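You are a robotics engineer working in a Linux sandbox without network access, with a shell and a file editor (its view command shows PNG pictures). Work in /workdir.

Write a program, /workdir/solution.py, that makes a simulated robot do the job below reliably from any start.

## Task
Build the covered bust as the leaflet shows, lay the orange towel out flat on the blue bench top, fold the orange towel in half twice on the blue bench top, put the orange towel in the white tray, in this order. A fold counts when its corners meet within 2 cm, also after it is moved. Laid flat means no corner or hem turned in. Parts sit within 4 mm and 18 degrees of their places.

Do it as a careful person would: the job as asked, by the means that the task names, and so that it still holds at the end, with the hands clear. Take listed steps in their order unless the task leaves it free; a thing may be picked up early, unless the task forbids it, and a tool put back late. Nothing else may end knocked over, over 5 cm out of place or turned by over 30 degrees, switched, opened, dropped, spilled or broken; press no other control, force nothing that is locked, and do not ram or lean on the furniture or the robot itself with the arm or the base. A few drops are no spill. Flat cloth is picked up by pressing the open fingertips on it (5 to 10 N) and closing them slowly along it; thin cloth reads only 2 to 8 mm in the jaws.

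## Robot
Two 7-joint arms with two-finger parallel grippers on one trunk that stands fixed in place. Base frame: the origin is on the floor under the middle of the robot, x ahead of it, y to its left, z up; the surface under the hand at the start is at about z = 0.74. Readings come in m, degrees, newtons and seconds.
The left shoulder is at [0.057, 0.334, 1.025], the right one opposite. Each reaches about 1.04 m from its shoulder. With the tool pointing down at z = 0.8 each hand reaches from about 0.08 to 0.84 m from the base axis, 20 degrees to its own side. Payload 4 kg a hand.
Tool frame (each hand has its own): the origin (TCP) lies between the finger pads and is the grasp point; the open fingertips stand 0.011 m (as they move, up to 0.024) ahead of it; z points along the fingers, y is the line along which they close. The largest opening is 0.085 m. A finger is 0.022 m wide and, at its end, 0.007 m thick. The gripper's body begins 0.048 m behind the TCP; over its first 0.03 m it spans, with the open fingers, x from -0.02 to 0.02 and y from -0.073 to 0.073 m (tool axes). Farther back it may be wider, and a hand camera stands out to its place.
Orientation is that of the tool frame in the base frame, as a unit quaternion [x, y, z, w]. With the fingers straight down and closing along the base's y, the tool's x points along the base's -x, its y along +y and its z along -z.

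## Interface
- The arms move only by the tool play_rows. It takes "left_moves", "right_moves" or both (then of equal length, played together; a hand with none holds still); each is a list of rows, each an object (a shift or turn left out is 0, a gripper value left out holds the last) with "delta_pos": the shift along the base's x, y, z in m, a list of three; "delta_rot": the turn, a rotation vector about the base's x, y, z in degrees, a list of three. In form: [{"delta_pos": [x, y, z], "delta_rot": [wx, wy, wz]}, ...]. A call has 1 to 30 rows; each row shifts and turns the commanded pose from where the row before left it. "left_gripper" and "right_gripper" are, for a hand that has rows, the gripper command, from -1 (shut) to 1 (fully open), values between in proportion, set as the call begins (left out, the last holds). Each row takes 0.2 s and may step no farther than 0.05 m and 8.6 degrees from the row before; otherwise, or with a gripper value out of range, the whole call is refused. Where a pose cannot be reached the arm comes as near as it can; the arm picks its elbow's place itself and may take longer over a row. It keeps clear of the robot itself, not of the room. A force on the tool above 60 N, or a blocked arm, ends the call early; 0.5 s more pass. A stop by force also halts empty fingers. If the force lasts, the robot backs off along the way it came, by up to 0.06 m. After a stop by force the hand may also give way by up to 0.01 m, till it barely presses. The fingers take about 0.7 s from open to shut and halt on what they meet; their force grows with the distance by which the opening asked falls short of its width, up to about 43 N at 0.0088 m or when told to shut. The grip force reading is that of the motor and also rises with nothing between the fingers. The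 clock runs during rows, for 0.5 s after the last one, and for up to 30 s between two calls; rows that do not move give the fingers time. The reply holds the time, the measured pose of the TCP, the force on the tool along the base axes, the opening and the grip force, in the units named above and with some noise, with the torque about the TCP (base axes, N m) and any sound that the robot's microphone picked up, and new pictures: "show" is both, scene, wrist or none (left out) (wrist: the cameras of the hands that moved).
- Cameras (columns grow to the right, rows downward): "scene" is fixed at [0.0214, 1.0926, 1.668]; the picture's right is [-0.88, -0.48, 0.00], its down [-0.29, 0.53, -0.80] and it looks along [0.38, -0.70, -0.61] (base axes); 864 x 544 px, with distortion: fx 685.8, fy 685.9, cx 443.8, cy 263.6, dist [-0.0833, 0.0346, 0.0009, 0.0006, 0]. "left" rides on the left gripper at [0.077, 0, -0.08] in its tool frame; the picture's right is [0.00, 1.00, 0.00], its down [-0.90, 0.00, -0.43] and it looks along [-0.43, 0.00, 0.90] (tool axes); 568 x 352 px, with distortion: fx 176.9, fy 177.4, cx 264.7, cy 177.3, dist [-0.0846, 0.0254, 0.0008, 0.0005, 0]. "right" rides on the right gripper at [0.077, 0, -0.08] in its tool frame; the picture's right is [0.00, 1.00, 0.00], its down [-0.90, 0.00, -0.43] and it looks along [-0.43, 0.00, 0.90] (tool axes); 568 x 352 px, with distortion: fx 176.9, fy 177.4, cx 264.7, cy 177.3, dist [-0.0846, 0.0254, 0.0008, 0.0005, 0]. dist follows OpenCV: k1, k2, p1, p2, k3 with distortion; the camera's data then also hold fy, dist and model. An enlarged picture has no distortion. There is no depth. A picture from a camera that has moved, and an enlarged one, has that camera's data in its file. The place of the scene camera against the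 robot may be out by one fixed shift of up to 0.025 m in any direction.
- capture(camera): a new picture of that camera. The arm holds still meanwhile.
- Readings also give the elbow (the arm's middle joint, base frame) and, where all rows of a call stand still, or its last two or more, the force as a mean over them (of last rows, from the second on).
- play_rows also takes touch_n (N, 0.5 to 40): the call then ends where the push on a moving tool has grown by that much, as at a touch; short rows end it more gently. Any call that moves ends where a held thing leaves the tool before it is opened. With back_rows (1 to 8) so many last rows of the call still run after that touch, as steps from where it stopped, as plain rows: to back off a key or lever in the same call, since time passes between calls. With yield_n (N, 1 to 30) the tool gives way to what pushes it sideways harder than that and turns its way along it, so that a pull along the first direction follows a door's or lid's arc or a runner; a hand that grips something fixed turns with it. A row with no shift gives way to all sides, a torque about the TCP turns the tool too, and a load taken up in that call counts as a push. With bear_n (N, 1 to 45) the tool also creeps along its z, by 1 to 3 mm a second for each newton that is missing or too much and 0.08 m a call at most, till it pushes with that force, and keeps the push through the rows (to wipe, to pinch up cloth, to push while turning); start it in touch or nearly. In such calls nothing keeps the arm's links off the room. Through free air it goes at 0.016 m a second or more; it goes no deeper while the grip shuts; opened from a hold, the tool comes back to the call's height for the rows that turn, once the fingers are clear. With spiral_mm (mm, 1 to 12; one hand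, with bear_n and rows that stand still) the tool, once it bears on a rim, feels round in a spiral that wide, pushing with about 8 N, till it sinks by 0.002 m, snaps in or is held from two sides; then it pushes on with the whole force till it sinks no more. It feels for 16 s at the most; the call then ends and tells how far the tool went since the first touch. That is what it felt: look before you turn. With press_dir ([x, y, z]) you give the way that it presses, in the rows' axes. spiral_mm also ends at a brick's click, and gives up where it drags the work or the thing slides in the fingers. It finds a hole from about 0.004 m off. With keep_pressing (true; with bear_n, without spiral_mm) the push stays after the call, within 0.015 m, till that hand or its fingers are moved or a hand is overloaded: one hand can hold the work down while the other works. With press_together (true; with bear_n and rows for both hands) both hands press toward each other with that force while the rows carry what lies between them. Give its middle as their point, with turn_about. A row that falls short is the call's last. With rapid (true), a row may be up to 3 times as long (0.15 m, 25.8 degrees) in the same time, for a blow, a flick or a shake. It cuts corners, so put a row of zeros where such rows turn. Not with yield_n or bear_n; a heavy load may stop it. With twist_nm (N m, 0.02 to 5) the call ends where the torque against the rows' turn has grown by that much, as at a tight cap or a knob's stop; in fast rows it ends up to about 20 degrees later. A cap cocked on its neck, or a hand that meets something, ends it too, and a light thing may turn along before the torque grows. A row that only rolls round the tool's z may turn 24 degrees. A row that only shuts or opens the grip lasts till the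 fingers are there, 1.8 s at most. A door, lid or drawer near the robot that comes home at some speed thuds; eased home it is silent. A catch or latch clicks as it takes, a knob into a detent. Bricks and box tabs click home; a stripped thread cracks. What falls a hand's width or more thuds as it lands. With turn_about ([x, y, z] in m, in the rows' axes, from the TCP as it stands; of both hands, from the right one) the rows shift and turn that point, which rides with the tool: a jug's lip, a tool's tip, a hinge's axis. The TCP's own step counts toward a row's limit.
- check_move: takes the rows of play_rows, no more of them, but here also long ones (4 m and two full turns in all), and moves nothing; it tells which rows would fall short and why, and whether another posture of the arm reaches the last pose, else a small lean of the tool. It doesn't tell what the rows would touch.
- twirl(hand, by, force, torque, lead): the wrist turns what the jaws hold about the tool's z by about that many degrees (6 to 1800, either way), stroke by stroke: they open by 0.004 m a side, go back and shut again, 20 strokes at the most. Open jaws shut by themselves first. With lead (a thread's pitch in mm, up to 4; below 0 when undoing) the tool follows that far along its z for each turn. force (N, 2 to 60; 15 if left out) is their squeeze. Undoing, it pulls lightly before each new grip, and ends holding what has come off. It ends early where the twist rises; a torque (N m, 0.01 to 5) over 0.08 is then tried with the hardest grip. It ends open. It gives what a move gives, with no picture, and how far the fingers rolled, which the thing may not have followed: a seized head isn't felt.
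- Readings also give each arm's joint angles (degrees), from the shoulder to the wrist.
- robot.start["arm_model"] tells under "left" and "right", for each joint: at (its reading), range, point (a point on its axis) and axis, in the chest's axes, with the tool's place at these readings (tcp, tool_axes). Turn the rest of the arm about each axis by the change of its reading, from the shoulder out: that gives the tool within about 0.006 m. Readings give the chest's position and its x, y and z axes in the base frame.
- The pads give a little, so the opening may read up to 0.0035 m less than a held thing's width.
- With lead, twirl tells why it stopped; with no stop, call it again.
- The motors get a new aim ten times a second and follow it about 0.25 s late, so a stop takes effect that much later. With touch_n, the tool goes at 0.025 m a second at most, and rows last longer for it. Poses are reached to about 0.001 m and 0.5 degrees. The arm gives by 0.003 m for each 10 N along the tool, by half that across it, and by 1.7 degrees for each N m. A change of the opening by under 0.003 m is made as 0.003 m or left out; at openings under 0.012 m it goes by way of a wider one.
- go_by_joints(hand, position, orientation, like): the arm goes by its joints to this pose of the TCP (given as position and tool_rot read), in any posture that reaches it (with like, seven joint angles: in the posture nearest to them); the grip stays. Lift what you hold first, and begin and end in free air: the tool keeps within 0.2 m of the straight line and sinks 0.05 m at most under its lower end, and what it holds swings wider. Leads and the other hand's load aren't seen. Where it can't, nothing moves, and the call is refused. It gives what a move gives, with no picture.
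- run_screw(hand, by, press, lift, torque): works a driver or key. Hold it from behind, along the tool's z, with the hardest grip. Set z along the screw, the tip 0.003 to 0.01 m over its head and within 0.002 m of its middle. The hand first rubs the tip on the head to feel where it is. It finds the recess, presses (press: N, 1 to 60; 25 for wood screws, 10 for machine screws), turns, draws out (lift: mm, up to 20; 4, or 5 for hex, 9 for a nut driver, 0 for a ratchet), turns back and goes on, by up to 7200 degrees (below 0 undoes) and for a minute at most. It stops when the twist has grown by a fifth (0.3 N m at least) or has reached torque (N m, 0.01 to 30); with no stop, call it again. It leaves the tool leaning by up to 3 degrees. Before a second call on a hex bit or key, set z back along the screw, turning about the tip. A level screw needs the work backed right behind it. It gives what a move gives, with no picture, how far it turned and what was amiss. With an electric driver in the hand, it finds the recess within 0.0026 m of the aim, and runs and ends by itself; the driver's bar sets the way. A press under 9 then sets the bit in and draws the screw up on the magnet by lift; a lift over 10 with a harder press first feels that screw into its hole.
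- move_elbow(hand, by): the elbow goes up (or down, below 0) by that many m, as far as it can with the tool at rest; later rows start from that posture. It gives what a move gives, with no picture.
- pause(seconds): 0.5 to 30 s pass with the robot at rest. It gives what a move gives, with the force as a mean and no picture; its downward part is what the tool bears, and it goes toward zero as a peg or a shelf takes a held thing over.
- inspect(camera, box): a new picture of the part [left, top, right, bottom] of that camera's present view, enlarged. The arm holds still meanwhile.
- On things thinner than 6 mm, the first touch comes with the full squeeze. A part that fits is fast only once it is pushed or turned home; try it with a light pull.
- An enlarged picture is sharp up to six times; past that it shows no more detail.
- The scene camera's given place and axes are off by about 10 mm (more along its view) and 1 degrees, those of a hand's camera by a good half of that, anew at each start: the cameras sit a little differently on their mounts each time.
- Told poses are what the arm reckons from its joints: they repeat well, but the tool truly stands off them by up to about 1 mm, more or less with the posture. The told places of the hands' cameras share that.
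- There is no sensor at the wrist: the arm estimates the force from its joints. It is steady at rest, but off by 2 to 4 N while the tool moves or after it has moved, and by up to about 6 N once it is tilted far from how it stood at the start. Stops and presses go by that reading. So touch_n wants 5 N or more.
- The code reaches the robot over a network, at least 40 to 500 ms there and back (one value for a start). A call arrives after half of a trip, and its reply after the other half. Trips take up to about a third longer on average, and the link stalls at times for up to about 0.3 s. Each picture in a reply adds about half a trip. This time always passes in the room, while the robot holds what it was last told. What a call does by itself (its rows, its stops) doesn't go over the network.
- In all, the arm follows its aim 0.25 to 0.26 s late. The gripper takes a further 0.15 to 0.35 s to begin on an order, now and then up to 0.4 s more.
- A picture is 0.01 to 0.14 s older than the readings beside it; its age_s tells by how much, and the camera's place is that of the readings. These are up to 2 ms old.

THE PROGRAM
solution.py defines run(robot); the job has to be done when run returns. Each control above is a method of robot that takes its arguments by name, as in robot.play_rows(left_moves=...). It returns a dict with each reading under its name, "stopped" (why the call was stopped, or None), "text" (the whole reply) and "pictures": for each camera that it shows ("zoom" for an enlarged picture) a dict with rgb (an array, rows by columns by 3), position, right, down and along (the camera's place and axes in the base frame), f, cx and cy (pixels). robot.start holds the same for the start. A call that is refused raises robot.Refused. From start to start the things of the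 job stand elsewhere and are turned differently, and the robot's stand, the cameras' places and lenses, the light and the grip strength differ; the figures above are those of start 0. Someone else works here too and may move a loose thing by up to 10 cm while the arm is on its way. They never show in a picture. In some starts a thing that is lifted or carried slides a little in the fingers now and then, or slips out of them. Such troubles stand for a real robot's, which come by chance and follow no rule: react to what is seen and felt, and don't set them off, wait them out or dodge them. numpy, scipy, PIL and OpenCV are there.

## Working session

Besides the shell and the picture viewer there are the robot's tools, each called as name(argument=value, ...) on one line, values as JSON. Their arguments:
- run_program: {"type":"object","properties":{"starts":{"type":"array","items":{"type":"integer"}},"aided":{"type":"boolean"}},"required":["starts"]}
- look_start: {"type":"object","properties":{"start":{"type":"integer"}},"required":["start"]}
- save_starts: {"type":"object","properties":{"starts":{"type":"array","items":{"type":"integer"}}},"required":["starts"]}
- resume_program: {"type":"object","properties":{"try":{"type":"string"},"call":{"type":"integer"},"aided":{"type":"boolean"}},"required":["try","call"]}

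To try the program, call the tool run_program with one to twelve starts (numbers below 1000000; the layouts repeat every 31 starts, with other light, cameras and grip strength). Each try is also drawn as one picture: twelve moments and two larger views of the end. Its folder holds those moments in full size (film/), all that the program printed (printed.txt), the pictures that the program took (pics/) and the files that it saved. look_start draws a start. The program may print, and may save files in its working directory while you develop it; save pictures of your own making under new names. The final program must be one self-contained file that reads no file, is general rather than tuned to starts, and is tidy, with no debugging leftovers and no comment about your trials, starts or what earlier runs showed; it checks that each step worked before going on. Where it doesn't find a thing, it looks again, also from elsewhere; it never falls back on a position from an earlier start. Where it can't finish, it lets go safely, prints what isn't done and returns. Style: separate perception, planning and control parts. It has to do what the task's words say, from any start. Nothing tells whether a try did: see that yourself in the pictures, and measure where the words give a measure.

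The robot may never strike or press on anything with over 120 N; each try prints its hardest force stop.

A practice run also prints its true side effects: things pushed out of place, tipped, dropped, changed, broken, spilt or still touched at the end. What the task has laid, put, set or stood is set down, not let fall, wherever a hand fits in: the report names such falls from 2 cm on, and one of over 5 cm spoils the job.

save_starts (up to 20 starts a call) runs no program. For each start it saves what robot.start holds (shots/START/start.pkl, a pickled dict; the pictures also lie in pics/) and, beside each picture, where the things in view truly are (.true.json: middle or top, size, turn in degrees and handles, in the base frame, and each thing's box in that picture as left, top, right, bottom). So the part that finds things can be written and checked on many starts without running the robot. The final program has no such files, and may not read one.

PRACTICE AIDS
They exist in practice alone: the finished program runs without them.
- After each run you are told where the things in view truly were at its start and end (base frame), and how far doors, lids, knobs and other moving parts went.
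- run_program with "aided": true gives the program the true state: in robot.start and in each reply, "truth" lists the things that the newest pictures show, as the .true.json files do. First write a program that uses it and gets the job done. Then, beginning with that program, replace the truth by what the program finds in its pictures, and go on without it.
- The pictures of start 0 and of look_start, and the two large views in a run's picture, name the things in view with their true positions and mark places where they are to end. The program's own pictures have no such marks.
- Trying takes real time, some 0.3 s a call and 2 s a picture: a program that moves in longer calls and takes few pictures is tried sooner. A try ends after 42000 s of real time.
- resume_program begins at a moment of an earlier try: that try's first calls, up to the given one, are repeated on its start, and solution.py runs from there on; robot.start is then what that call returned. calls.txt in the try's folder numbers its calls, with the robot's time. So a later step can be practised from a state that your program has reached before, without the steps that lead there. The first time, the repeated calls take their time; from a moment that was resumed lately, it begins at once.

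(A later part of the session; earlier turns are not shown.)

```bash
cd /workdir && wc -l src/* && cat src/60_bust*
```

```text
    71 src/00_head.py
   147 src/10_camera.py
   217 src/20_things.py
   118 src/25_bench.py
   195 src/30_cloth.py
   283 src/40_plan.py
   370 src/45_cloth_plan.py
   183 src/50_control.py
    80 src/55_work.py
   260 src/60_bust.py
   349 src/70_towel.py
    26 src/80_run.py
  2299 total
# ======================================================================================
# Job: the bust
# ======================================================================================


class Bust:
    """Builds the bust on its stand with the left hand and covers it."""

    hand = "left"
    order = (*PARTS, COVER)

    def __init__(self, place):
        self.place, self.arms, self.poses = place, place.arms, place.poses
        self.nose_seen = False
        self.tried = []  # the waypoints at which fallen parts have been taken

    def build(self):
        built = self.place.built
        for _ in range(24):
            goal = self.check_stand()
            if len(built) == len(self.order):
                return
            self.add(self.order[len(built)], goal)
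        raise Trouble(f"the {self.order[min(len(built), 3)].name} could not be put in its place")

    def sight(self, thing):
        """Look at the thing from above, and more widely if it is not at its last place. Returns the view, or None."""
        near = {STAND: 0.1, COVER: 0.14}.get(thing, 0.06)
        for radius in (near, near + 0.12, near) if self.poses[thing] is not None else ():
            view = self.place.view_of(self.hand, self.poses[thing], radius, 0.36 if thing is COVER else 0.3)
            others = [pose for other, pose in self.poses.items()
                      if other in PARTS and other not in (thing, *self.place.built) and pose is not None]
            pose = find([view], thing, taken=others)
            debug('sight', thing, pose)
            if pose is not None:
                moved = np.linalg.norm(pose[:2] - self.poses[thing][:2])
                self.poses[thing] = pose if thing is not STAND else np.r_[pose[:2], self.poses[thing][2]]
                if moved < 0.03:
                    return view
            elif radius > near:
                break
        return None

    def locate(self, thing):
        """Find the thing wherever it is, and stand it up if it has fallen over. Returns a view of it."""
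        view = self.sight(thing)
        for _ in range(6):
            if view is None:
                self.poses[thing] = self.poses[thing] if thing is STAND else None
                self.place.survey()
                view = self.sight(thing)
            if view is None and thing in PARTS:
                self.poses[thing] = None
                self.stand_up(thing)
                view = self.sight(thing)
        if view is None:
            raise Trouble(f"the {thing.name} was not found upright")
        return view

    def covered(self):
        """Whether the cover shows on the stand."""
        view = self.place.view_of(self.hand, self.poses[STAND], 0.14, 0.4)
        debug('cover check', COVER, find([view], COVER, 0.014), 0.014)
        return not gone(view, COVER, *seat_pose(COVER, self.poses[STAND]))

    def check_stand(self):
        """Look at the stand and at what was last put on it. Returns the pose that the next thing is to have."""
        built = self.place.built
        if COVER in built:
            if self.covered():
                return None
            built.remove(COVER)
        view = self.locate(STAND)
        nose = nose_heading(view, self.poses[STAND])
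        if nose is not None and not (self.nose_seen and abs(wrap(nose - self.poses[STAND][2])) < 3):
            self.poses[STAND][2], self.nose_seen = nose, True
        debug(f'nose {nose}')
        if not self.nose_seen:
            raise Trouble("the lettering of the stand was not found")
        while built and not self.shows_seated(view, built[-1]):
            view = self.place.view_of(self.hand, self.poses[STAND], 0.07, 0.25, (-0.04, 0))
            if not self.shows_seated(view, built[-1]):
                self.poses[built.pop()] = None
        thing = self.order[len(built)]
        goal, level = seat_pose(thing, self.poses[STAND])
        peg = None if thing is COVER else find_peg(view, goal, level + HOLDS[thing].peg)
        debug(f'peg {None if peg is None else 1000 * (peg - goal[:2])}')
        return goal if peg is None else np.r_[peg, goal[2]]

    def shows_seated(self, view, part):
        pose, level = seat_pose(part, self.poses[STAND])
        inside = silhouette(view, part, pose, level, 0.003)
        share = (mask_of(view, part)[::3, ::3] & inside).sum() / max(inside.sum(), 1)
        debug(f'seated {part.name} {share:.2f}')
        return share > 0.7

    def add(self, thing, goal):
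        """One try at taking the thing and setting it in its place."""
        arms, hand, place, hold = self.arms, self.hand, self.place, HOLDS[thing]
        rise, level = 0.16 if thing is COVER else hold.peg + 0.03, hold.seat[1]
        self.locate(thing)
        grasp, goal, gap = choose_grasp(hand, thing, self.poses[thing], goal, level, rise, place.obstacles(thing, *place.built))
        debug(f'grasp {grasp} gap {gap:.3f}')
        if gap < 0.004:
            self.make_room(thing)
            return
        position, attitude = hand_on(hand, thing, grasp, goal, level) if self.pick(thing, grasp) else (None, None)
        if position is None:
            return
        if (self.carry(thing, (position + rise * UP, attitude))
                and not gone(arms.look(hand, at_height(self.poses[STAND], 0.02), 0.09), STAND, self.poses[STAND])
                and self.insert(thing, position)):
            self.let_go(thing)
            debug('released', thing, goal, level)
            place.built.append(thing)
        elif self.holds(thing):
            if np.linalg.norm((arms.position(hand) - position)[:2]) < 0.02:
                arms.go(hand, np.r_[arms.position(hand)[:2], position[2] + rise], step=0.01)
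            self.put_down(thing, grasp, self.poses[thing])
        else:
            debug('LOST')
            arms.go(hand, at_height(arms.position(hand), max(0.24, arms.position(hand)[2] - BENCH_Z)), opening=FULL_OPENING)

    def holds(self, thing):
        return abs(self.arms.width(self.hand) - HOLDS[thing].width) < 0.006

    def pick(self, thing, grasp):
        """Close the hand on the upright thing. False if it is not where it was seen."""
        arms, hand, hold = self.arms, self.hand, HOLDS[thing]
        position, attitude = hand_on(hand, thing, grasp, self.poses[thing])
        above = (0.04 if thing is COVER else thing.height + 0.045 - hold.point[2]) * UP
        if not self.place.travel(hand, (position + above, attitude), opening=hold.opening):
            arms.go_home()
            return False
        if gone(arms.look(hand, position, 0.06), thing, self.poses[thing]):
            debug('gone')
            return False
        if arms.follow({hand: [(position + 0.6 * above, attitude), (position, attitude)]}, step=0.01, touch_n=10):
            arms.grip([hand], hold.width + 0.003, rest=2)
            arms.grip([hand], 0, rest=3)
            debug('gripped')
            if self.holds(thing):
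                return True
        self.let_go(thing)
        return False

    def carry(self, thing, goal):
        arms, hand, balls = self.arms, self.hand, thing.solid.balls
        turn = Rotation.from_euler("z", self.poses[thing][2], degrees=True)
        load = np.c_[(arms.rotation(hand).inv() * turn).apply(balls[:, :3] - HOLDS[thing].point), balls[:, 3] + 0.002]
        arrived = self.place.travel(hand, goal, thing, load, step=0.025, turn=6)
        debug(f'carried {arrived}')
        return arrived and self.holds(thing)

    def insert(self, thing, seat):
        """Feel for the seat with the held thing, straight down so as not to tip it, and press it home.

        The thing may have slid in the fingers, so a stop well below another one also counts as the seat.
        """
        arms, hand, depth = self.arms, self.hand, HOLDS[thing].peg
        if not arms.go(hand, seat + (depth + 0.025) * UP, step=0.005, touch_n=8):
            arms.shift(hand, 0.02 * UP)
            return False
        stops, offsets = [], list(turned(probe_offsets(), arms.yaw[hand]))
        while offsets and self.holds(thing):
            spot = seat[:2] + offsets.pop(0)
            highest = max([height for height, _ in stops], default=depth)
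            arms.go(hand, np.r_[spot, arms.position(hand)[2]], rest=1)
            arms.go(hand, np.r_[spot, seat[2] - 0.001], step=0.002, touch_n=7)
            debug(f'probe {(spot - seat[:2]) * 1000} {1000 * (arms.position(hand) - seat)}')
            for force, sunk in ((15, 0.001), (22, 0.003)) if thing in PARTS else ():
                if arms.position(hand)[2] < seat[2] + highest - sunk:
                    arms.grip([hand], 0, rest=6, bear_n=force, press_dir=DOWN)
                    debug(f'pressed {1000 * (arms.position(hand) - seat)}')
            height = arms.position(hand)[2] - seat[2]
            if height < max(0.5 * depth, highest - 0.7 * depth):
                return height > -0.012 and self.holds(thing)
            stops.append((height, spot - seat[:2]))
            lowest, offset = min(stops, key=lambda stop: stop[0])
            if lowest < height - 0.7 * depth and len(stops) < 30:
                offsets.insert(0, offset)
            arms.go(hand, np.r_[spot, seat[2] + height + depth + 0.003], step=0.01)
        return False

    def let_go(self, thing):
        self.arms.grip([self.hand], HOLDS[thing].opening, rest=4)
        self.arms.shift(self.hand, 0.06 * UP, step=0.02)

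    def put_down(self, thing, grasp, pose):
        """Stand the held thing on the bench."""
        position, attitude = hand_on(self.hand, thing, grasp, pose)
        self.carry(thing, (position + 0.04 * UP, attitude))
        self.arms.go(self.hand, position - 0.004 * UP, attitude, step=0.003, touch_n=7)
        self.let_go(thing)
        self.poses[thing] = pose

    def make_room(self, thing):
        """Move away the loose thing that stands nearest to this one, or else this one itself."""
        place = self.place
        loose = [other for other in self.order if other not in place.built and self.poses[other] is not None]
        loose.sort(key=lambda other: (other is thing, np.linalg.norm(self.poses[other][:2] - self.poses[thing][:2])))
        for other in loose:
            self.locate(other)
            pose, columns = self.poses[other], place.obstacles(other)
            spot = free_spots(place.plan, place.obstacles())[0]
            grasp, goal, gap = choose_grasp(self.hand, other, pose, np.r_[spot, pose[2]], 0.0, 0.03, columns)
            if gap > 0.002 and self.pick(other, grasp):
                self.put_down(other, grasp, goal)
                return

    def stand_up(self, part):
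        """One try at finding a fallen part and standing it up."""
        hand, place = self.hand, self.place
        known = [pose[:2] for other, pose in self.poses.items() if other in PARTS and pose is not None and other not in place.built]
        for spot in sorted(place.plan.patches(part.material), key=lambda spot: (
                any(np.linalg.norm(spot - other) < 0.04 for other in known), np.linalg.norm(spot - [0.5, 0.25])))[:4]:
            if not reachable(hand, *leaned_to_reach(hand, at_height(spot, 0.1), np.array([120.0, 0, 0]))):
                continue
            views = [place.view_of(hand, spot, 0.07, 0.24, 0.13 * direction(angle)) for angle in (90, 180, 270)]
            fallen = find_fallen(views + [place.view_of(hand, spot, 0.07)], part, spot)
            debug(f'fallen {spot * 1000} {None if fallen is None else (fallen[1] * 100, fallen[0].min(axis=0) * 1000)}', part, np.r_[spot, 0])
            if fallen is None:
                continue
            self.arms.go_home()
            columns = place.obstacles(part)
            for taking, setting, width in islice(righting_moves(hand, *fallen, free_spots(place.plan, columns), columns), 60):
                path = [waypoint for end in (taking, setting) for waypoint in (upright_over(hand, end), end, upright_over(hand, end))]
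                anew = all(np.linalg.norm(taking[0] - position) > 0.01 or np.linalg.norm(taking[1] - attitude) > 15
                           for position, attitude in self.tried)
                if anew and self.arms.can_follow({hand: path}):
                    self.tried.append(taking)
                    self.turn_up(part, taking, setting, width)
                    return

    def turn_up(self, part, taking, setting, width):
        """Take the fallen part and set it down at the other waypoint; if the hand cannot get there, lay it back."""
        arms, hand, place = self.arms, self.hand, self.place
        debug(f'righting {1000 * taking[0]} {taking[1]} {1000 * setting[0]} {setting[1]} {1000 * width:.0f}')
        if not place.travel(hand, upright_over(hand, taking), opening=width + SLACK):
            return
        if arms.go(hand, *drawn_back(taking, 0.05), step=0.015, turn=5) and arms.go(hand, *taking, step=0.008, touch_n=10):
            arms.grip([hand], width + 0.003, rest=2)
            arms.grip([hand], 0, rest=3)
        debug('righting grip')
        for end in (setting, taking):
            if not width / 2 < arms.width(hand) < width + 0.006:
                break
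            arms.follow({hand: [raised(arms.waypoint(hand), 0.05), upright_over(hand, arms.waypoint(hand))]}, step=0.02, turn=6)
            if (place.travel(hand, upright_over(hand, end), part, np.array([[0, 0, 0.01, 0.06]]), step=0.025, turn=6)
                    and arms.go(hand, *raised(end, 0.03), step=0.015, turn=5)):
                arms.go(hand, end[0] - 0.006 * UP, step=0.004, touch_n=6)
                self.poses[part] = np.r_[end[0][:2], 0]
                break
        else:
            arms.set_down()
        debug(f'righting set {1000 * (arms.position(hand) - setting[0])}')
        arms.grip([hand], width + SLACK, rest=4)
        arms.follow({hand: [drawn_back(arms.waypoint(hand), 0.06), upright_over(hand, arms.waypoint(hand))]}, step=0.015, turn=5)
```

```bash
cd /workdir && cat src/40_plan* src/25_bench*
```

```text
# ======================================================================================
# Planning: reach, clearance, viewpoints and routes
# ======================================================================================
# A waypoint is (position, attitude). Obstacles are upright columns, rows of [x, y, radius, top].

SHOULDER = {"left": np.array([0.058, 0.334, 1.025]), "right": np.array([0.058, -0.334, 1.025])}
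UPPER_ARM, FOREARM, WRIST_TO_TOOL = 0.421, 0.314, 0.3095
FINGERTIP = 0.022
MAST = np.array([-0.08, 0.0])  # it stands on the trunk, between the arms


def raised(waypoint, by):
    return waypoint[0] + by * UP, waypoint[1]


def shifted(waypoint, by):
    return waypoint[0] + np.r_[by, 0], waypoint[1]


def drawn_back(waypoint, by):
    return waypoint[0] - by * tool_rotation(waypoint[1]).apply(UP), waypoint[1]


def upright_over(hand, waypoint):
    return leaned_to_reach(hand, waypoint[0] + 0.12 * UP, waypoint[1] * [1, 0, 0])


def unwound(hand, position, attitude):
    """The same attitude, with its yaw taken from the one turn that the wrist can roll through."""
    middle = heading(position - SHOULDER[hand]) + SIDE[hand] * 170
    return np.r_[middle + wrap(attitude[0] - middle), attitude[1:]]


def shoulder_to_wrist(hand, position, attitude):
    return position - tool_rotation(attitude).apply(UP) * WRIST_TO_TOOL - SHOULDER[hand]


def reachable(hand, position, attitude):
    """Whether the waypoint suits the arm's length and the wrist's bend and roll, with the elbow up."""
    along, wrist = tool_rotation(attitude).apply(UP), shoulder_to_wrist(hand, position, attitude)
    span, outward = np.linalg.norm(wrist), unit(wrist)
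    if not 0.27 < span < 0.728:
        return False
    ahead = (span ** 2 + FOREARM ** 2 - UPPER_ARM ** 2) / (2 * span * FOREARM)
    forearm = ahead * outward - np.sqrt(1 - ahead ** 2) * unit(UP - outward[2] * outward)
    roll = SIDE[hand] * (attitude[0] - heading(position - SHOULDER[hand]))
    return forearm @ along > -0.36 and 15 < roll < 310


def leaned_to_reach(hand, position, attitude):
    """The waypoint, with the fingers leaned away from the shoulder as far as the arm's length asks."""
    outward = np.r_[0, unit((position - SHOULDER[hand])[:2])]
    leans = [attitude + lean * outward for lean in range(0, 60, 3)]
    return position, next((lean for lean in leans if reachable(hand, position, lean)), attitude)


def hand_balls(opening):
    """The hand, as balls [x, y, z, radius] in the tool frame."""
    half = opening / 2
    side = np.array([[0, half + 0.002, 0.008, 0.012], [0, half + 0.005, -0.015, 0.012],
                     [0, half + 0.018, -0.035, 0.018], *([x, 0.052 + 0.1 * opening, -0.061, 0.018] for x in (-0.009, 0.009)),
                     [0.082, 0.008, -0.09, 0.026], [0.055, 0.02, -0.165, 0.03]])
    trunk = [[0, 0, -0.085, 0.04], [0, 0, -0.13, 0.045], [0, 0, -0.18, 0.048], [0, 0, -0.24, 0.05], [0, 0, -0.31, 0.055]]
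    return np.vstack([side, side * [1, -1, 1, 1], trunk])


def columns_of(thing, pose, level=0.0):
    """Columns that enclose a thing."""
    balls = thing.solid.balls
    centres = placed(balls[:, :3], pose, level)
    if thing is HEAD:
        return np.c_[centres[:, :2], balls[:, 3], centres[:, 2] + balls[:, 3]]
    if thing is NECK:
        return np.c_[placed([[-0.002, 0, 0], [0.014, 0, 0]], pose)[:, :2], [0.02, 0.019], BENCH_Z + level + np.array([0.048, 0.064])]
    body = [*pose[:2], np.linalg.norm(balls[:, :2], axis=1).max() + 0.002, centres[:, 2].max()]
    return np.array([body, [*pose[:2], 0.014 if thing is COVER else 0.004, body[3] + 0.022]])


def clearance(waypoint, balls, columns):
    """The least gap between the obstacles and these balls of the tool frame."""
    centres = waypoint[0] + tool_rotation(waypoint[1]).apply(balls[:, :3])
    beside = np.linalg.norm(centres[:, None, :2] - columns[:, :2], axis=2) - columns[:, 2]
    above = centres[:, None, 2] - columns[:, 3]
    return (np.hypot(np.maximum(beside, 0), np.maximum(above, 0)) - balls[:, 3:]).min(initial=1.0)


def route(hand, start, goal, balls, columns):
    """Waypoints up, across and down to the goal, at the least height that clears the obstacles."""
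    shares = np.linspace(0, 1, 2 + int(np.linalg.norm((goal[0] - start[0])[:2]) / 0.02 + abs(goal[1] - start[1])[0] / 15))
    needed = min(0.015, *(clearance(end, balls, columns) - 0.002 for end in (start, goal)))
    for height in np.arange(max(start[0][2], goal[0][2]), 1.15, 0.015):
        path = [leaned_to_reach(hand, np.r_[(start[0] + share * (goal[0] - start[0]))[:2], height],
                                start[1] + share * (goal[1] - start[1])) for share in shares]
        if min(clearance(waypoint, balls, columns) for waypoint in path) >= needed:
            break
    return [path[0], path[len(path) // 2], path[-1], goal]


def between(start, end, count=8):
    return list(zip(np.linspace(start[0], end[0], count), np.linspace(start[1], end[1], count)))


def workable(paths, columns, opening, gap=0.004):
    """Whether the paths {hand: waypoints} are within reach and clear of the obstacles."""
    return all(all(reachable(hand, *waypoint) for waypoint in path)
               and all(clearance(waypoint, hand_balls(opening), columns) > gap
                       for leg in zip(path, path[1:]) for waypoint in between(*leg, 4))
               for hand, path in paths.items())


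def viewpoint(target, attitude, distance, lean=0.0):
    """The waypoint from which the hand's camera sees the target at that distance, so far off the tool's axis."""
    sight = np.array([-np.sin(np.radians(lean)), 0, np.cos(np.radians(lean))])
    attitude = np.r_[attitude, 0.0, 0.0][:3]
    return target - tool_rotation(attitude).apply(CAMERA_PLACE + sight * distance), attitude


def best_viewpoint(hand, target, offset, near_yaw, columns):
    """A waypoint that puts the camera about at that offset from the target, with a clear sight of it."""
    options = []
    for yaw in SIDE[hand] * np.arange(30, 300, 15):
        for lean, back in product(range(0, 50, 10), (0, 0.04, 0.08, 0.14, 0.2)):
            outward = unit((target - SHOULDER[hand])[:2])
            attitude = np.r_[yaw, lean * outward]
            camera = target + offset - np.r_[back * outward, 0]
            x, y, z = tool_rotation(attitude).inv().apply(target - camera)
            askew = max(abs(np.degrees(np.arctan2(-x, z)) - 10) - 12, 0) + max(abs(np.degrees(np.arctan2(y, z))) - 15, 0)
            options.append((abs(yaw - near_yaw) / 10 + lean / 5 + 2 * askew + 400 * back,
                            camera - tool_rotation(attitude).apply(CAMERA_PLACE), attitude))
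    for _, position, attitude in sorted(options, key=lambda option: option[0]):
        if reachable(hand, position, attitude) and clearance((position, attitude), hand_balls(0.085), columns) > 0.015:
            return position, attitude
    return None


# ======================================================================================
# Planning: grasps of the bust's parts and the cover
# ======================================================================================

STAND_PEG = -0.0218
SLACK = 0.018  # how much wider than a fallen part the jaws open
# point: of the tool, in the thing's frame; seat: where the thing's origin ends, along the stand's nose and up;
# peg: the height of the peg or step that it goes over
Hold = namedtuple("Hold", "point width opening turns seat peg")
HOLDS = {
    PLINTH: Hold([0, 0, 0.026], 0.046, 0.066, range(0, 360, 90), (STAND_PEG, 0.020), 0.014),
    NECK: Hold([0.0062, 0, 0.034], 0.0372, 0.058, (0, 180), (STAND_PEG, 0.042), 0.020),
    HEAD: Hold([0.005, 0, 0.030], 0.040, 0.060, (0, 180), (STAND_PEG + 0.0137, 0.090), 0.016),
    COVER: Hold([0, 0, 0.174], 0.027, 0.060, range(0, 360, 15), (0, 0.014), 0.006),
}
# point: of the tool, from the bench under the thing's middle; flaw: how far it is from a flat and central hold
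Grasp = namedtuple("Grasp", "point attitude width flaw")


def seat_pose(thing, stand):
    along, level = HOLDS[thing].seat
    return np.r_[stand[:2] + along * direction(stand[2]), stand[2]], level


def hand_at(hand, point, grasp, pose, level=0.0):
    """The waypoint of a hand that holds a thing at that pose; its point and grasp (an attitude) are in the thing's frame."""
    position = placed(point, pose, level)
    return position, unwound(hand, position, np.r_[grasp[0] + pose[2], turned(grasp[1:], pose[2])])


def hand_on(hand, thing, grasp, pose, level=0.0):
    return hand_at(hand, HOLDS[thing].point, grasp, pose, level)


def choose_grasp(hand, thing, pose, goal, level, rise, columns):
    """The grasp with which the hand is best clear and within reach where it takes the thing and where it sets it.

    Returns the grasp, the goal with the yaw that suits it, and the gap that is left.
    """
    balls, best = hand_balls(HOLDS[thing].opening), (-np.inf, None, None, -1.0)
    goal_yaws = {360: [0], 90: [0, 90, 180, 270], 0: range(0, 360, 30)}[thing.period]
    for turn, pitch, roll in product(HOLDS[thing].turns, (0, 12, -12, 24, -24), (0, 6, -6) if thing.period else (0,)):
        grasp = np.r_[turn, turned([pitch, roll], turn)]
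        taking = hand_on(hand, thing, grasp, pose)
        if not reachable(hand, taking[0] + 0.03 * UP, taking[1]):
            continue
        gap_taking = clearance(taking, balls, columns)
        for extra in goal_yaws:
            setting = hand_on(hand, thing, grasp, goal + [0, 0, extra], level)
            if reachable(hand, setting[0] + rise * UP, setting[1]):
                gap = min(gap_taking, clearance(setting, balls, columns))
                score = 1000 * min(gap, 0.02) - abs(pitch) / 6 - abs(roll) - abs(setting[1][0] - taking[1][0]) / 100
                if score > best[0]:
                    best = score, grasp, goal + [0, 0, extra], gap
    return best[1:]


def probe_offsets():
    """Offsets (along and across the fingers' width) at which to feel for a peg, the likeliest first."""
    offsets = 0.0022 * np.array([(i + j / 2, 0.866 * j) for i in range(-5, 6) for j in range(-3, 4)])
    odds = np.linalg.norm(offsets / [0.007, 0.005], axis=1)
    return offsets[np.argsort(odds)][:np.sum(odds < 1)]


def free_spots(plan, columns):
    """A few spots in front of the left arm with room round them, the roomiest first."""
    spots = np.array(list(product(np.arange(0.4, 0.74, 0.02), np.arange(0.0, 0.62, 0.02))))
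    gaps = (np.linalg.norm(spots[:, None] - columns[:, :2], axis=2) - columns[:, 2]).min(axis=1, initial=1.0)
    room, chosen = np.minimum(gaps, plan.room(spots)), []
    for index in np.argsort(-room):
        if not chosen or room[index] > 0.06 and np.linalg.norm(spots[index] - chosen, axis=1).min() > 0.07:
            chosen.append(spots[index])
    return chosen[:8]


def grasps_of_fallen(points):
    """Grasps with level jaws of a thing with these points on its surface, the firmest first."""
    middle, grasps = points.mean(axis=0), []
    pads = np.array(list(product(np.arange(-0.04, 0.041, 0.005), np.arange(-0.05, 0.03, 0.005))))
    for yaw, pitch in product(range(0, 180, 10), range(-60, 61, 12)):
        attitude = np.r_[yaw, pitch * direction(yaw)]
        tool = tool_rotation(attitude)
        local = tool.inv().apply(points - middle)
        askew = tool.inv().apply([[*direction(yaw + 90 + turn), 0] for turn in (-12, 0, 12)])
        beside, ahead = (local[:, ::2] - pads[:, None]).transpose(2, 0, 1)
        outside = np.maximum(np.abs(beside) - 0.011, ahead - FINGERTIP)
        for pad, edge, depth in zip(pads, outside, ahead):
            firm, loose = local[edge < -0.002], local[edge < 0.003]
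            if len(firm) < 12 or depth.min() < -0.04:
                continue
            touches = [np.average(firm, axis=0, weights=np.exp(side * firm[:, 1] / 0.0007)) for side in (1, -1)]
            width = np.ptp(firm[:, 1])
            slope, skew = np.ptp(loose[:, 1]) - width, np.linalg.norm((touches[0] - touches[1])[::2])
            twist = width - np.ptp(firm @ askew.T, axis=0).min()  # by so much the jaws could close if the thing turned
            if 0.006 < width < 0.052 and slope < 0.004 and skew < 0.002 + 0.2 * width:
                centre = np.mean(touches, axis=0)
                position = middle + tool.apply([pad[0], centre[1], pad[1]])
                flaw = 2 * slope + skew + 5 * twist + 0.15 * np.linalg.norm(centre)
                grasps += [Grasp(position, attitude + [turn, 0, 0], width, flaw) for turn in (0, 180)]
    grasps = sorted(filter(over_bench, grasps), key=lambda grasp: grasp.flaw)
    return [grasp for grasp in grasps if grasp.flaw < grasps[0].flaw + 0.008]


def over_bench(grasp):
    """Whether fingertips, knuckles and camera stay above the bench."""
    tips = [[x, side * ((grasp.width + SLACK) / 2 + 0.007), FINGERTIP + 0.002, 0.001] for x in (-0.011, 0.011) for side in (1, -1)]
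    balls = np.vstack([tips, hand_balls(grasp.width + SLACK) + [0, 0, 0, 0.002]])
    balls = balls[(balls[:, 2] > FINGERTIP) | (balls[:, 2] < -0.02)]
    return (grasp.point[2] + tool_rotation(grasp.attitude).apply(balls[:, :3])[:, 2] - balls[:, 3]).min() > 0


def uprighted(grasps, points, up, left):
    """Pairs of a grasp and what becomes of it when the thing is turned upright but for so many degrees; one for each attitude."""
    change = Rotation.from_rotvec(unit(np.cross(up, UP)) * (np.arccos(up[2]) - np.radians(left)))
    foot, pairs = np.r_[change.apply(points).mean(axis=0)[:2], change.apply(points)[:, 2].min()], {}
    for grasp in grasps:
        end = grasp._replace(point=change.apply(grasp.point) - foot, attitude=tool_attitude(change * tool_rotation(grasp.attitude), 0))
        if np.linalg.norm(end.attitude[1:]) < 70 and over_bench(end):
            pairs.setdefault(tuple(grasp.attitude), (grasp, end))
    return list(pairs.values())


def righting_moves(hand, points, up, spots, columns):
    """Moves (taking, setting, width) that stand a fallen part up on one of the spots, or else lay it where that can be done.

    The part has these points on its surface, and its top toward up. What lies upside down is turned on its side.
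    """
    def handy(grasp, poses):
        for pose in poses:
            waypoint = hand_at(hand, grasp.point, grasp.attitude, pose)
            path = [upright_over(hand, waypoint), drawn_back(waypoint, 0.05), waypoint, raised(waypoint, 0.05)]
            if workable({hand: path}, columns, grasp.width + SLACK, 0.008):
                yield waypoint

    here, poses = np.r_[points.mean(axis=0)[:2], 0], [np.r_[spot, yaw] for spot in spots for yaw in range(0, 360, 30)]
    points = points - at_height(here, 0)
    grasps = grasps_of_fallen(points)
    pairs = [pair for left in ((0, 15) if up[2] > -0.5 else (75,)) for pair in uprighted(grasps, points, up, left)]
    for start, end in pairs:
        for taking in handy(start, [here]):
            yield from ((taking, setting, start.width) for setting in islice(handy(end, poses), 0, 6, 2))
    starts = list(islice((start for start, end in pairs if any(handy(end, poses))), 6))
    poses.sort(key=lambda pose: -sum(any(handy(start, [pose])) for start in starts))
    for grasp in sorted(grasps, key=lambda grasp: grasp.flaw + 1e-4 * np.linalg.norm(grasp.attitude[1:]))[::3]:
        for taking in handy(grasp, [here]):
            yield from ((taking, setting, grasp.width) for setting in islice(handy(grasp, poses[:6]), 2))


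# ======================================================================================
# Perception: the plan of the bench
# ======================================================================================

TRAY_HALF = np.array([0.133, 0.108])  # of its floor


class Grid:
    """A raster over the bench; rows run along x and columns along y."""

    def __init__(self, low, high, cell):
        self.low, self.cell = np.array(low, float), cell
        self.shape = tuple(np.round((np.array(high) - self.low) / cell).astype(int))

    def spots(self, mask):
        return self.low + np.argwhere(mask) * self.cell

    def outline(self, contour):
        return self.low + contour.reshape(-1, 2)[:, ::-1] * self.cell

    def sample(self, image, spots):
        cells = np.clip(np.round((np.asarray(spots) - self.low) / self.cell).astype(int), 0, np.array(self.shape) - 1)
        return image[cells[..., 0], cells[..., 1]]

    def disc(self, width):
        return disc(int(width / self.cell) | 1)

    def draw(self, view, image, height=0.0):
        """What the view's image shows on the level so high over the bench."""
        basis = np.c_[[0, self.cell, 0], [self.cell, 0, 0], at_height(self.low, height) - view.origin]
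        matrix = np.array([[view.f, 0, view.middle[0]], [0, view.f, view.middle[1]], [0, 0, 1]]) @ view.axes.T @ basis
        drawn = cv2.warpPerspective(image, matrix, self.shape[::-1], flags=cv2.WARP_INVERSE_MAP | cv2.INTER_NEAREST)
        rows, columns = np.ogrid[:self.shape[0], :self.shape[1]]
        drawn[matrix[2, 0] * columns + matrix[2, 1] * rows + matrix[2, 2] < 0.02] = 0
        return drawn

    def share(self, views, material, height=0.0):
        """For each cell, the share of the views that take it in and show that material there."""
        seen = sum(self.draw(view, np.ones(view.rgb.shape[:2], np.uint8), height) for view in views)
        return sum(self.draw(view, view.shows(material), height) for view in views) / np.maximum(seen, 1)


class BenchPlan:
    """Where the bench top, the tray, the leaflet and the towel are."""

    def __init__(self):
        self.grid = Grid((0.15, -0.95), (1.25, 0.95), 0.005)
        self.views = self.top = self.towel = self.leaflet = self.tray = None
        self.in_tray = np.zeros(self.grid.shape, np.uint8)

    def update(self, views):
        self.views, grid = views, self.grid
        bare = cv2.morphologyEx((grid.share(views, "clear") > 0.15).astype(np.uint8), cv2.MORPH_OPEN, disc(5))
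        if not bare.any():
            raise Trouble("the bench top was not found")
        self.top = cv2.fillPoly(np.zeros_like(bare), [cv2.convexHull(max(contours_of(bare), key=cv2.contourArea))], 1)
        self.towel = self.top & (grid.share(views, "orange", 0.01) > 0.5)
        self.find_tray(views)
        covered = self.top & (1 - bare) & (grid.share(views, "white", 0.015) > 0.3)
        covered = cv2.morphologyEx(covered, cv2.MORPH_CLOSE, grid.disc(0.02))
        self.leaflet = np.zeros_like(bare)
        for contour in contours_of(cv2.morphologyEx(covered & (1 - self.in_tray), cv2.MORPH_OPEN, grid.disc(0.015))):
            if cv2.contourArea(contour) * grid.cell ** 2 > 0.008:
                cv2.fillPoly(self.leaflet, [contour], 1)

    def find_tray(self, views, height=0.015):
        """Take the tray's pose, with x along its long side, from these views. False if they do not show it."""
        grid = self.grid
        pale = grid.share(views, "white", height) + grid.share(views, "stone", height) > 0.6
        solid = cv2.morphologyEx(self.top & pale & (grid.share(views, "clear") < 0.15), cv2.MORPH_CLOSE, grid.disc(0.01))
        solid = cv2.morphologyEx(cv2.drawContours(solid, contours_of(solid), -1, 1, cv2.FILLED), cv2.MORPH_OPEN, grid.disc(0.08))
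        for contour in contours_of(solid):
            middle, sides, angle = cv2.minAreaRect(grid.outline(contour).astype(np.float32))
            if np.abs(np.sort(sides) - [0.23, 0.28]).max() < 0.04 and cv2.contourArea(contour) * grid.cell ** 2 > 0.05:
                self.tray = np.r_[middle, wrap(angle + 90 * (sides[0] < sides[1]), 180)]
                self.in_tray = cv2.dilate(cv2.fillPoly(np.zeros_like(solid), [contour], 1), grid.disc(0.03))
                return True
        return False

    def columns(self):
        """The leaflet and the tray's rim as obstacles. The leaflet leans back from its foot."""
        lanes = np.nonzero(self.leaflet.any(axis=0))[0][::3]
        feet = self.grid.low + np.c_[self.leaflet[:, lanes].argmax(axis=0), lanes] * self.grid.cell
        columns = [[x + back, y, 0.012, BENCH_Z + min(0.06 + 2.5 * back, 0.27)] for x, y in feet for back in np.arange(0, 0.2, 0.025)]
        if self.tray is not None:
            corners = placed(np.array([[1, 1, 0], [-1, 1, 0], [-1, -1, 0], [1, -1, 0]]) * np.r_[TRAY_HALF + 0.004, 0], self.tray)
            spots = np.linspace(corners, np.roll(corners, 1, axis=0), 20, endpoint=False).reshape(-1, 3)
            columns += [[*spot[:2], 0.005, BENCH_Z + 0.03] for spot in spots]
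        return np.reshape(columns, (-1, 4))

    def tray_holds(self, spots):
        return self.tray is not None and bool((np.abs(turned(spots - self.tray[:2], -self.tray[2])) < TRAY_HALF + 0.006).all())

    def room(self, spots):
        """How far the spots are from the bench's edge and from the towel."""
        free = self.top & (1 - self.towel)
        return self.grid.sample(cv2.distanceTransform(free, cv2.DIST_L2, 5), spots) * self.grid.cell

    def patches(self, material):
        """The middles of the small patches of that material on the bench."""
        mask = cv2.erode(self.top, disc(5)) & (self.grid.share(self.views, material, 0.015) > 0.5)
        mask &= 1 - (self.in_tray | cv2.dilate(self.leaflet, disc(3)))
        return [self.grid.outline(contour).mean(axis=0) for contour in contours_of(cv2.morphologyEx(mask, cv2.MORPH_OPEN, disc(3)))
                if 0.0003 < cv2.contourArea(contour) * self.grid.cell ** 2 < 0.005]

    def rough_front(self):
        spots = self.grid.spots(self.top)
        return spots[np.abs(spots[:, 1]) < 0.1, 0].min()

    def front_edge(self, view):
        """The x of the bench's front edge, from a view down on it. The paint ends a little inside the worn edge."""
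        xs = self.rough_front() + np.arange(-0.02, 0.015, 0.0005)
        colours = np.log(view.sample(np.dstack(np.meshgrid(xs, view.origin[1] + np.linspace(-0.2, 0.2, 80)))) + 3)
        blueness = colours[..., 2] - colours[..., 0]
        blueness = np.median(blueness[np.argsort(blueness.min(axis=1))[30:]], axis=0)
        return xs[2 + np.argmax(blueness[4:] - blueness[:-4])] - 0.003
```

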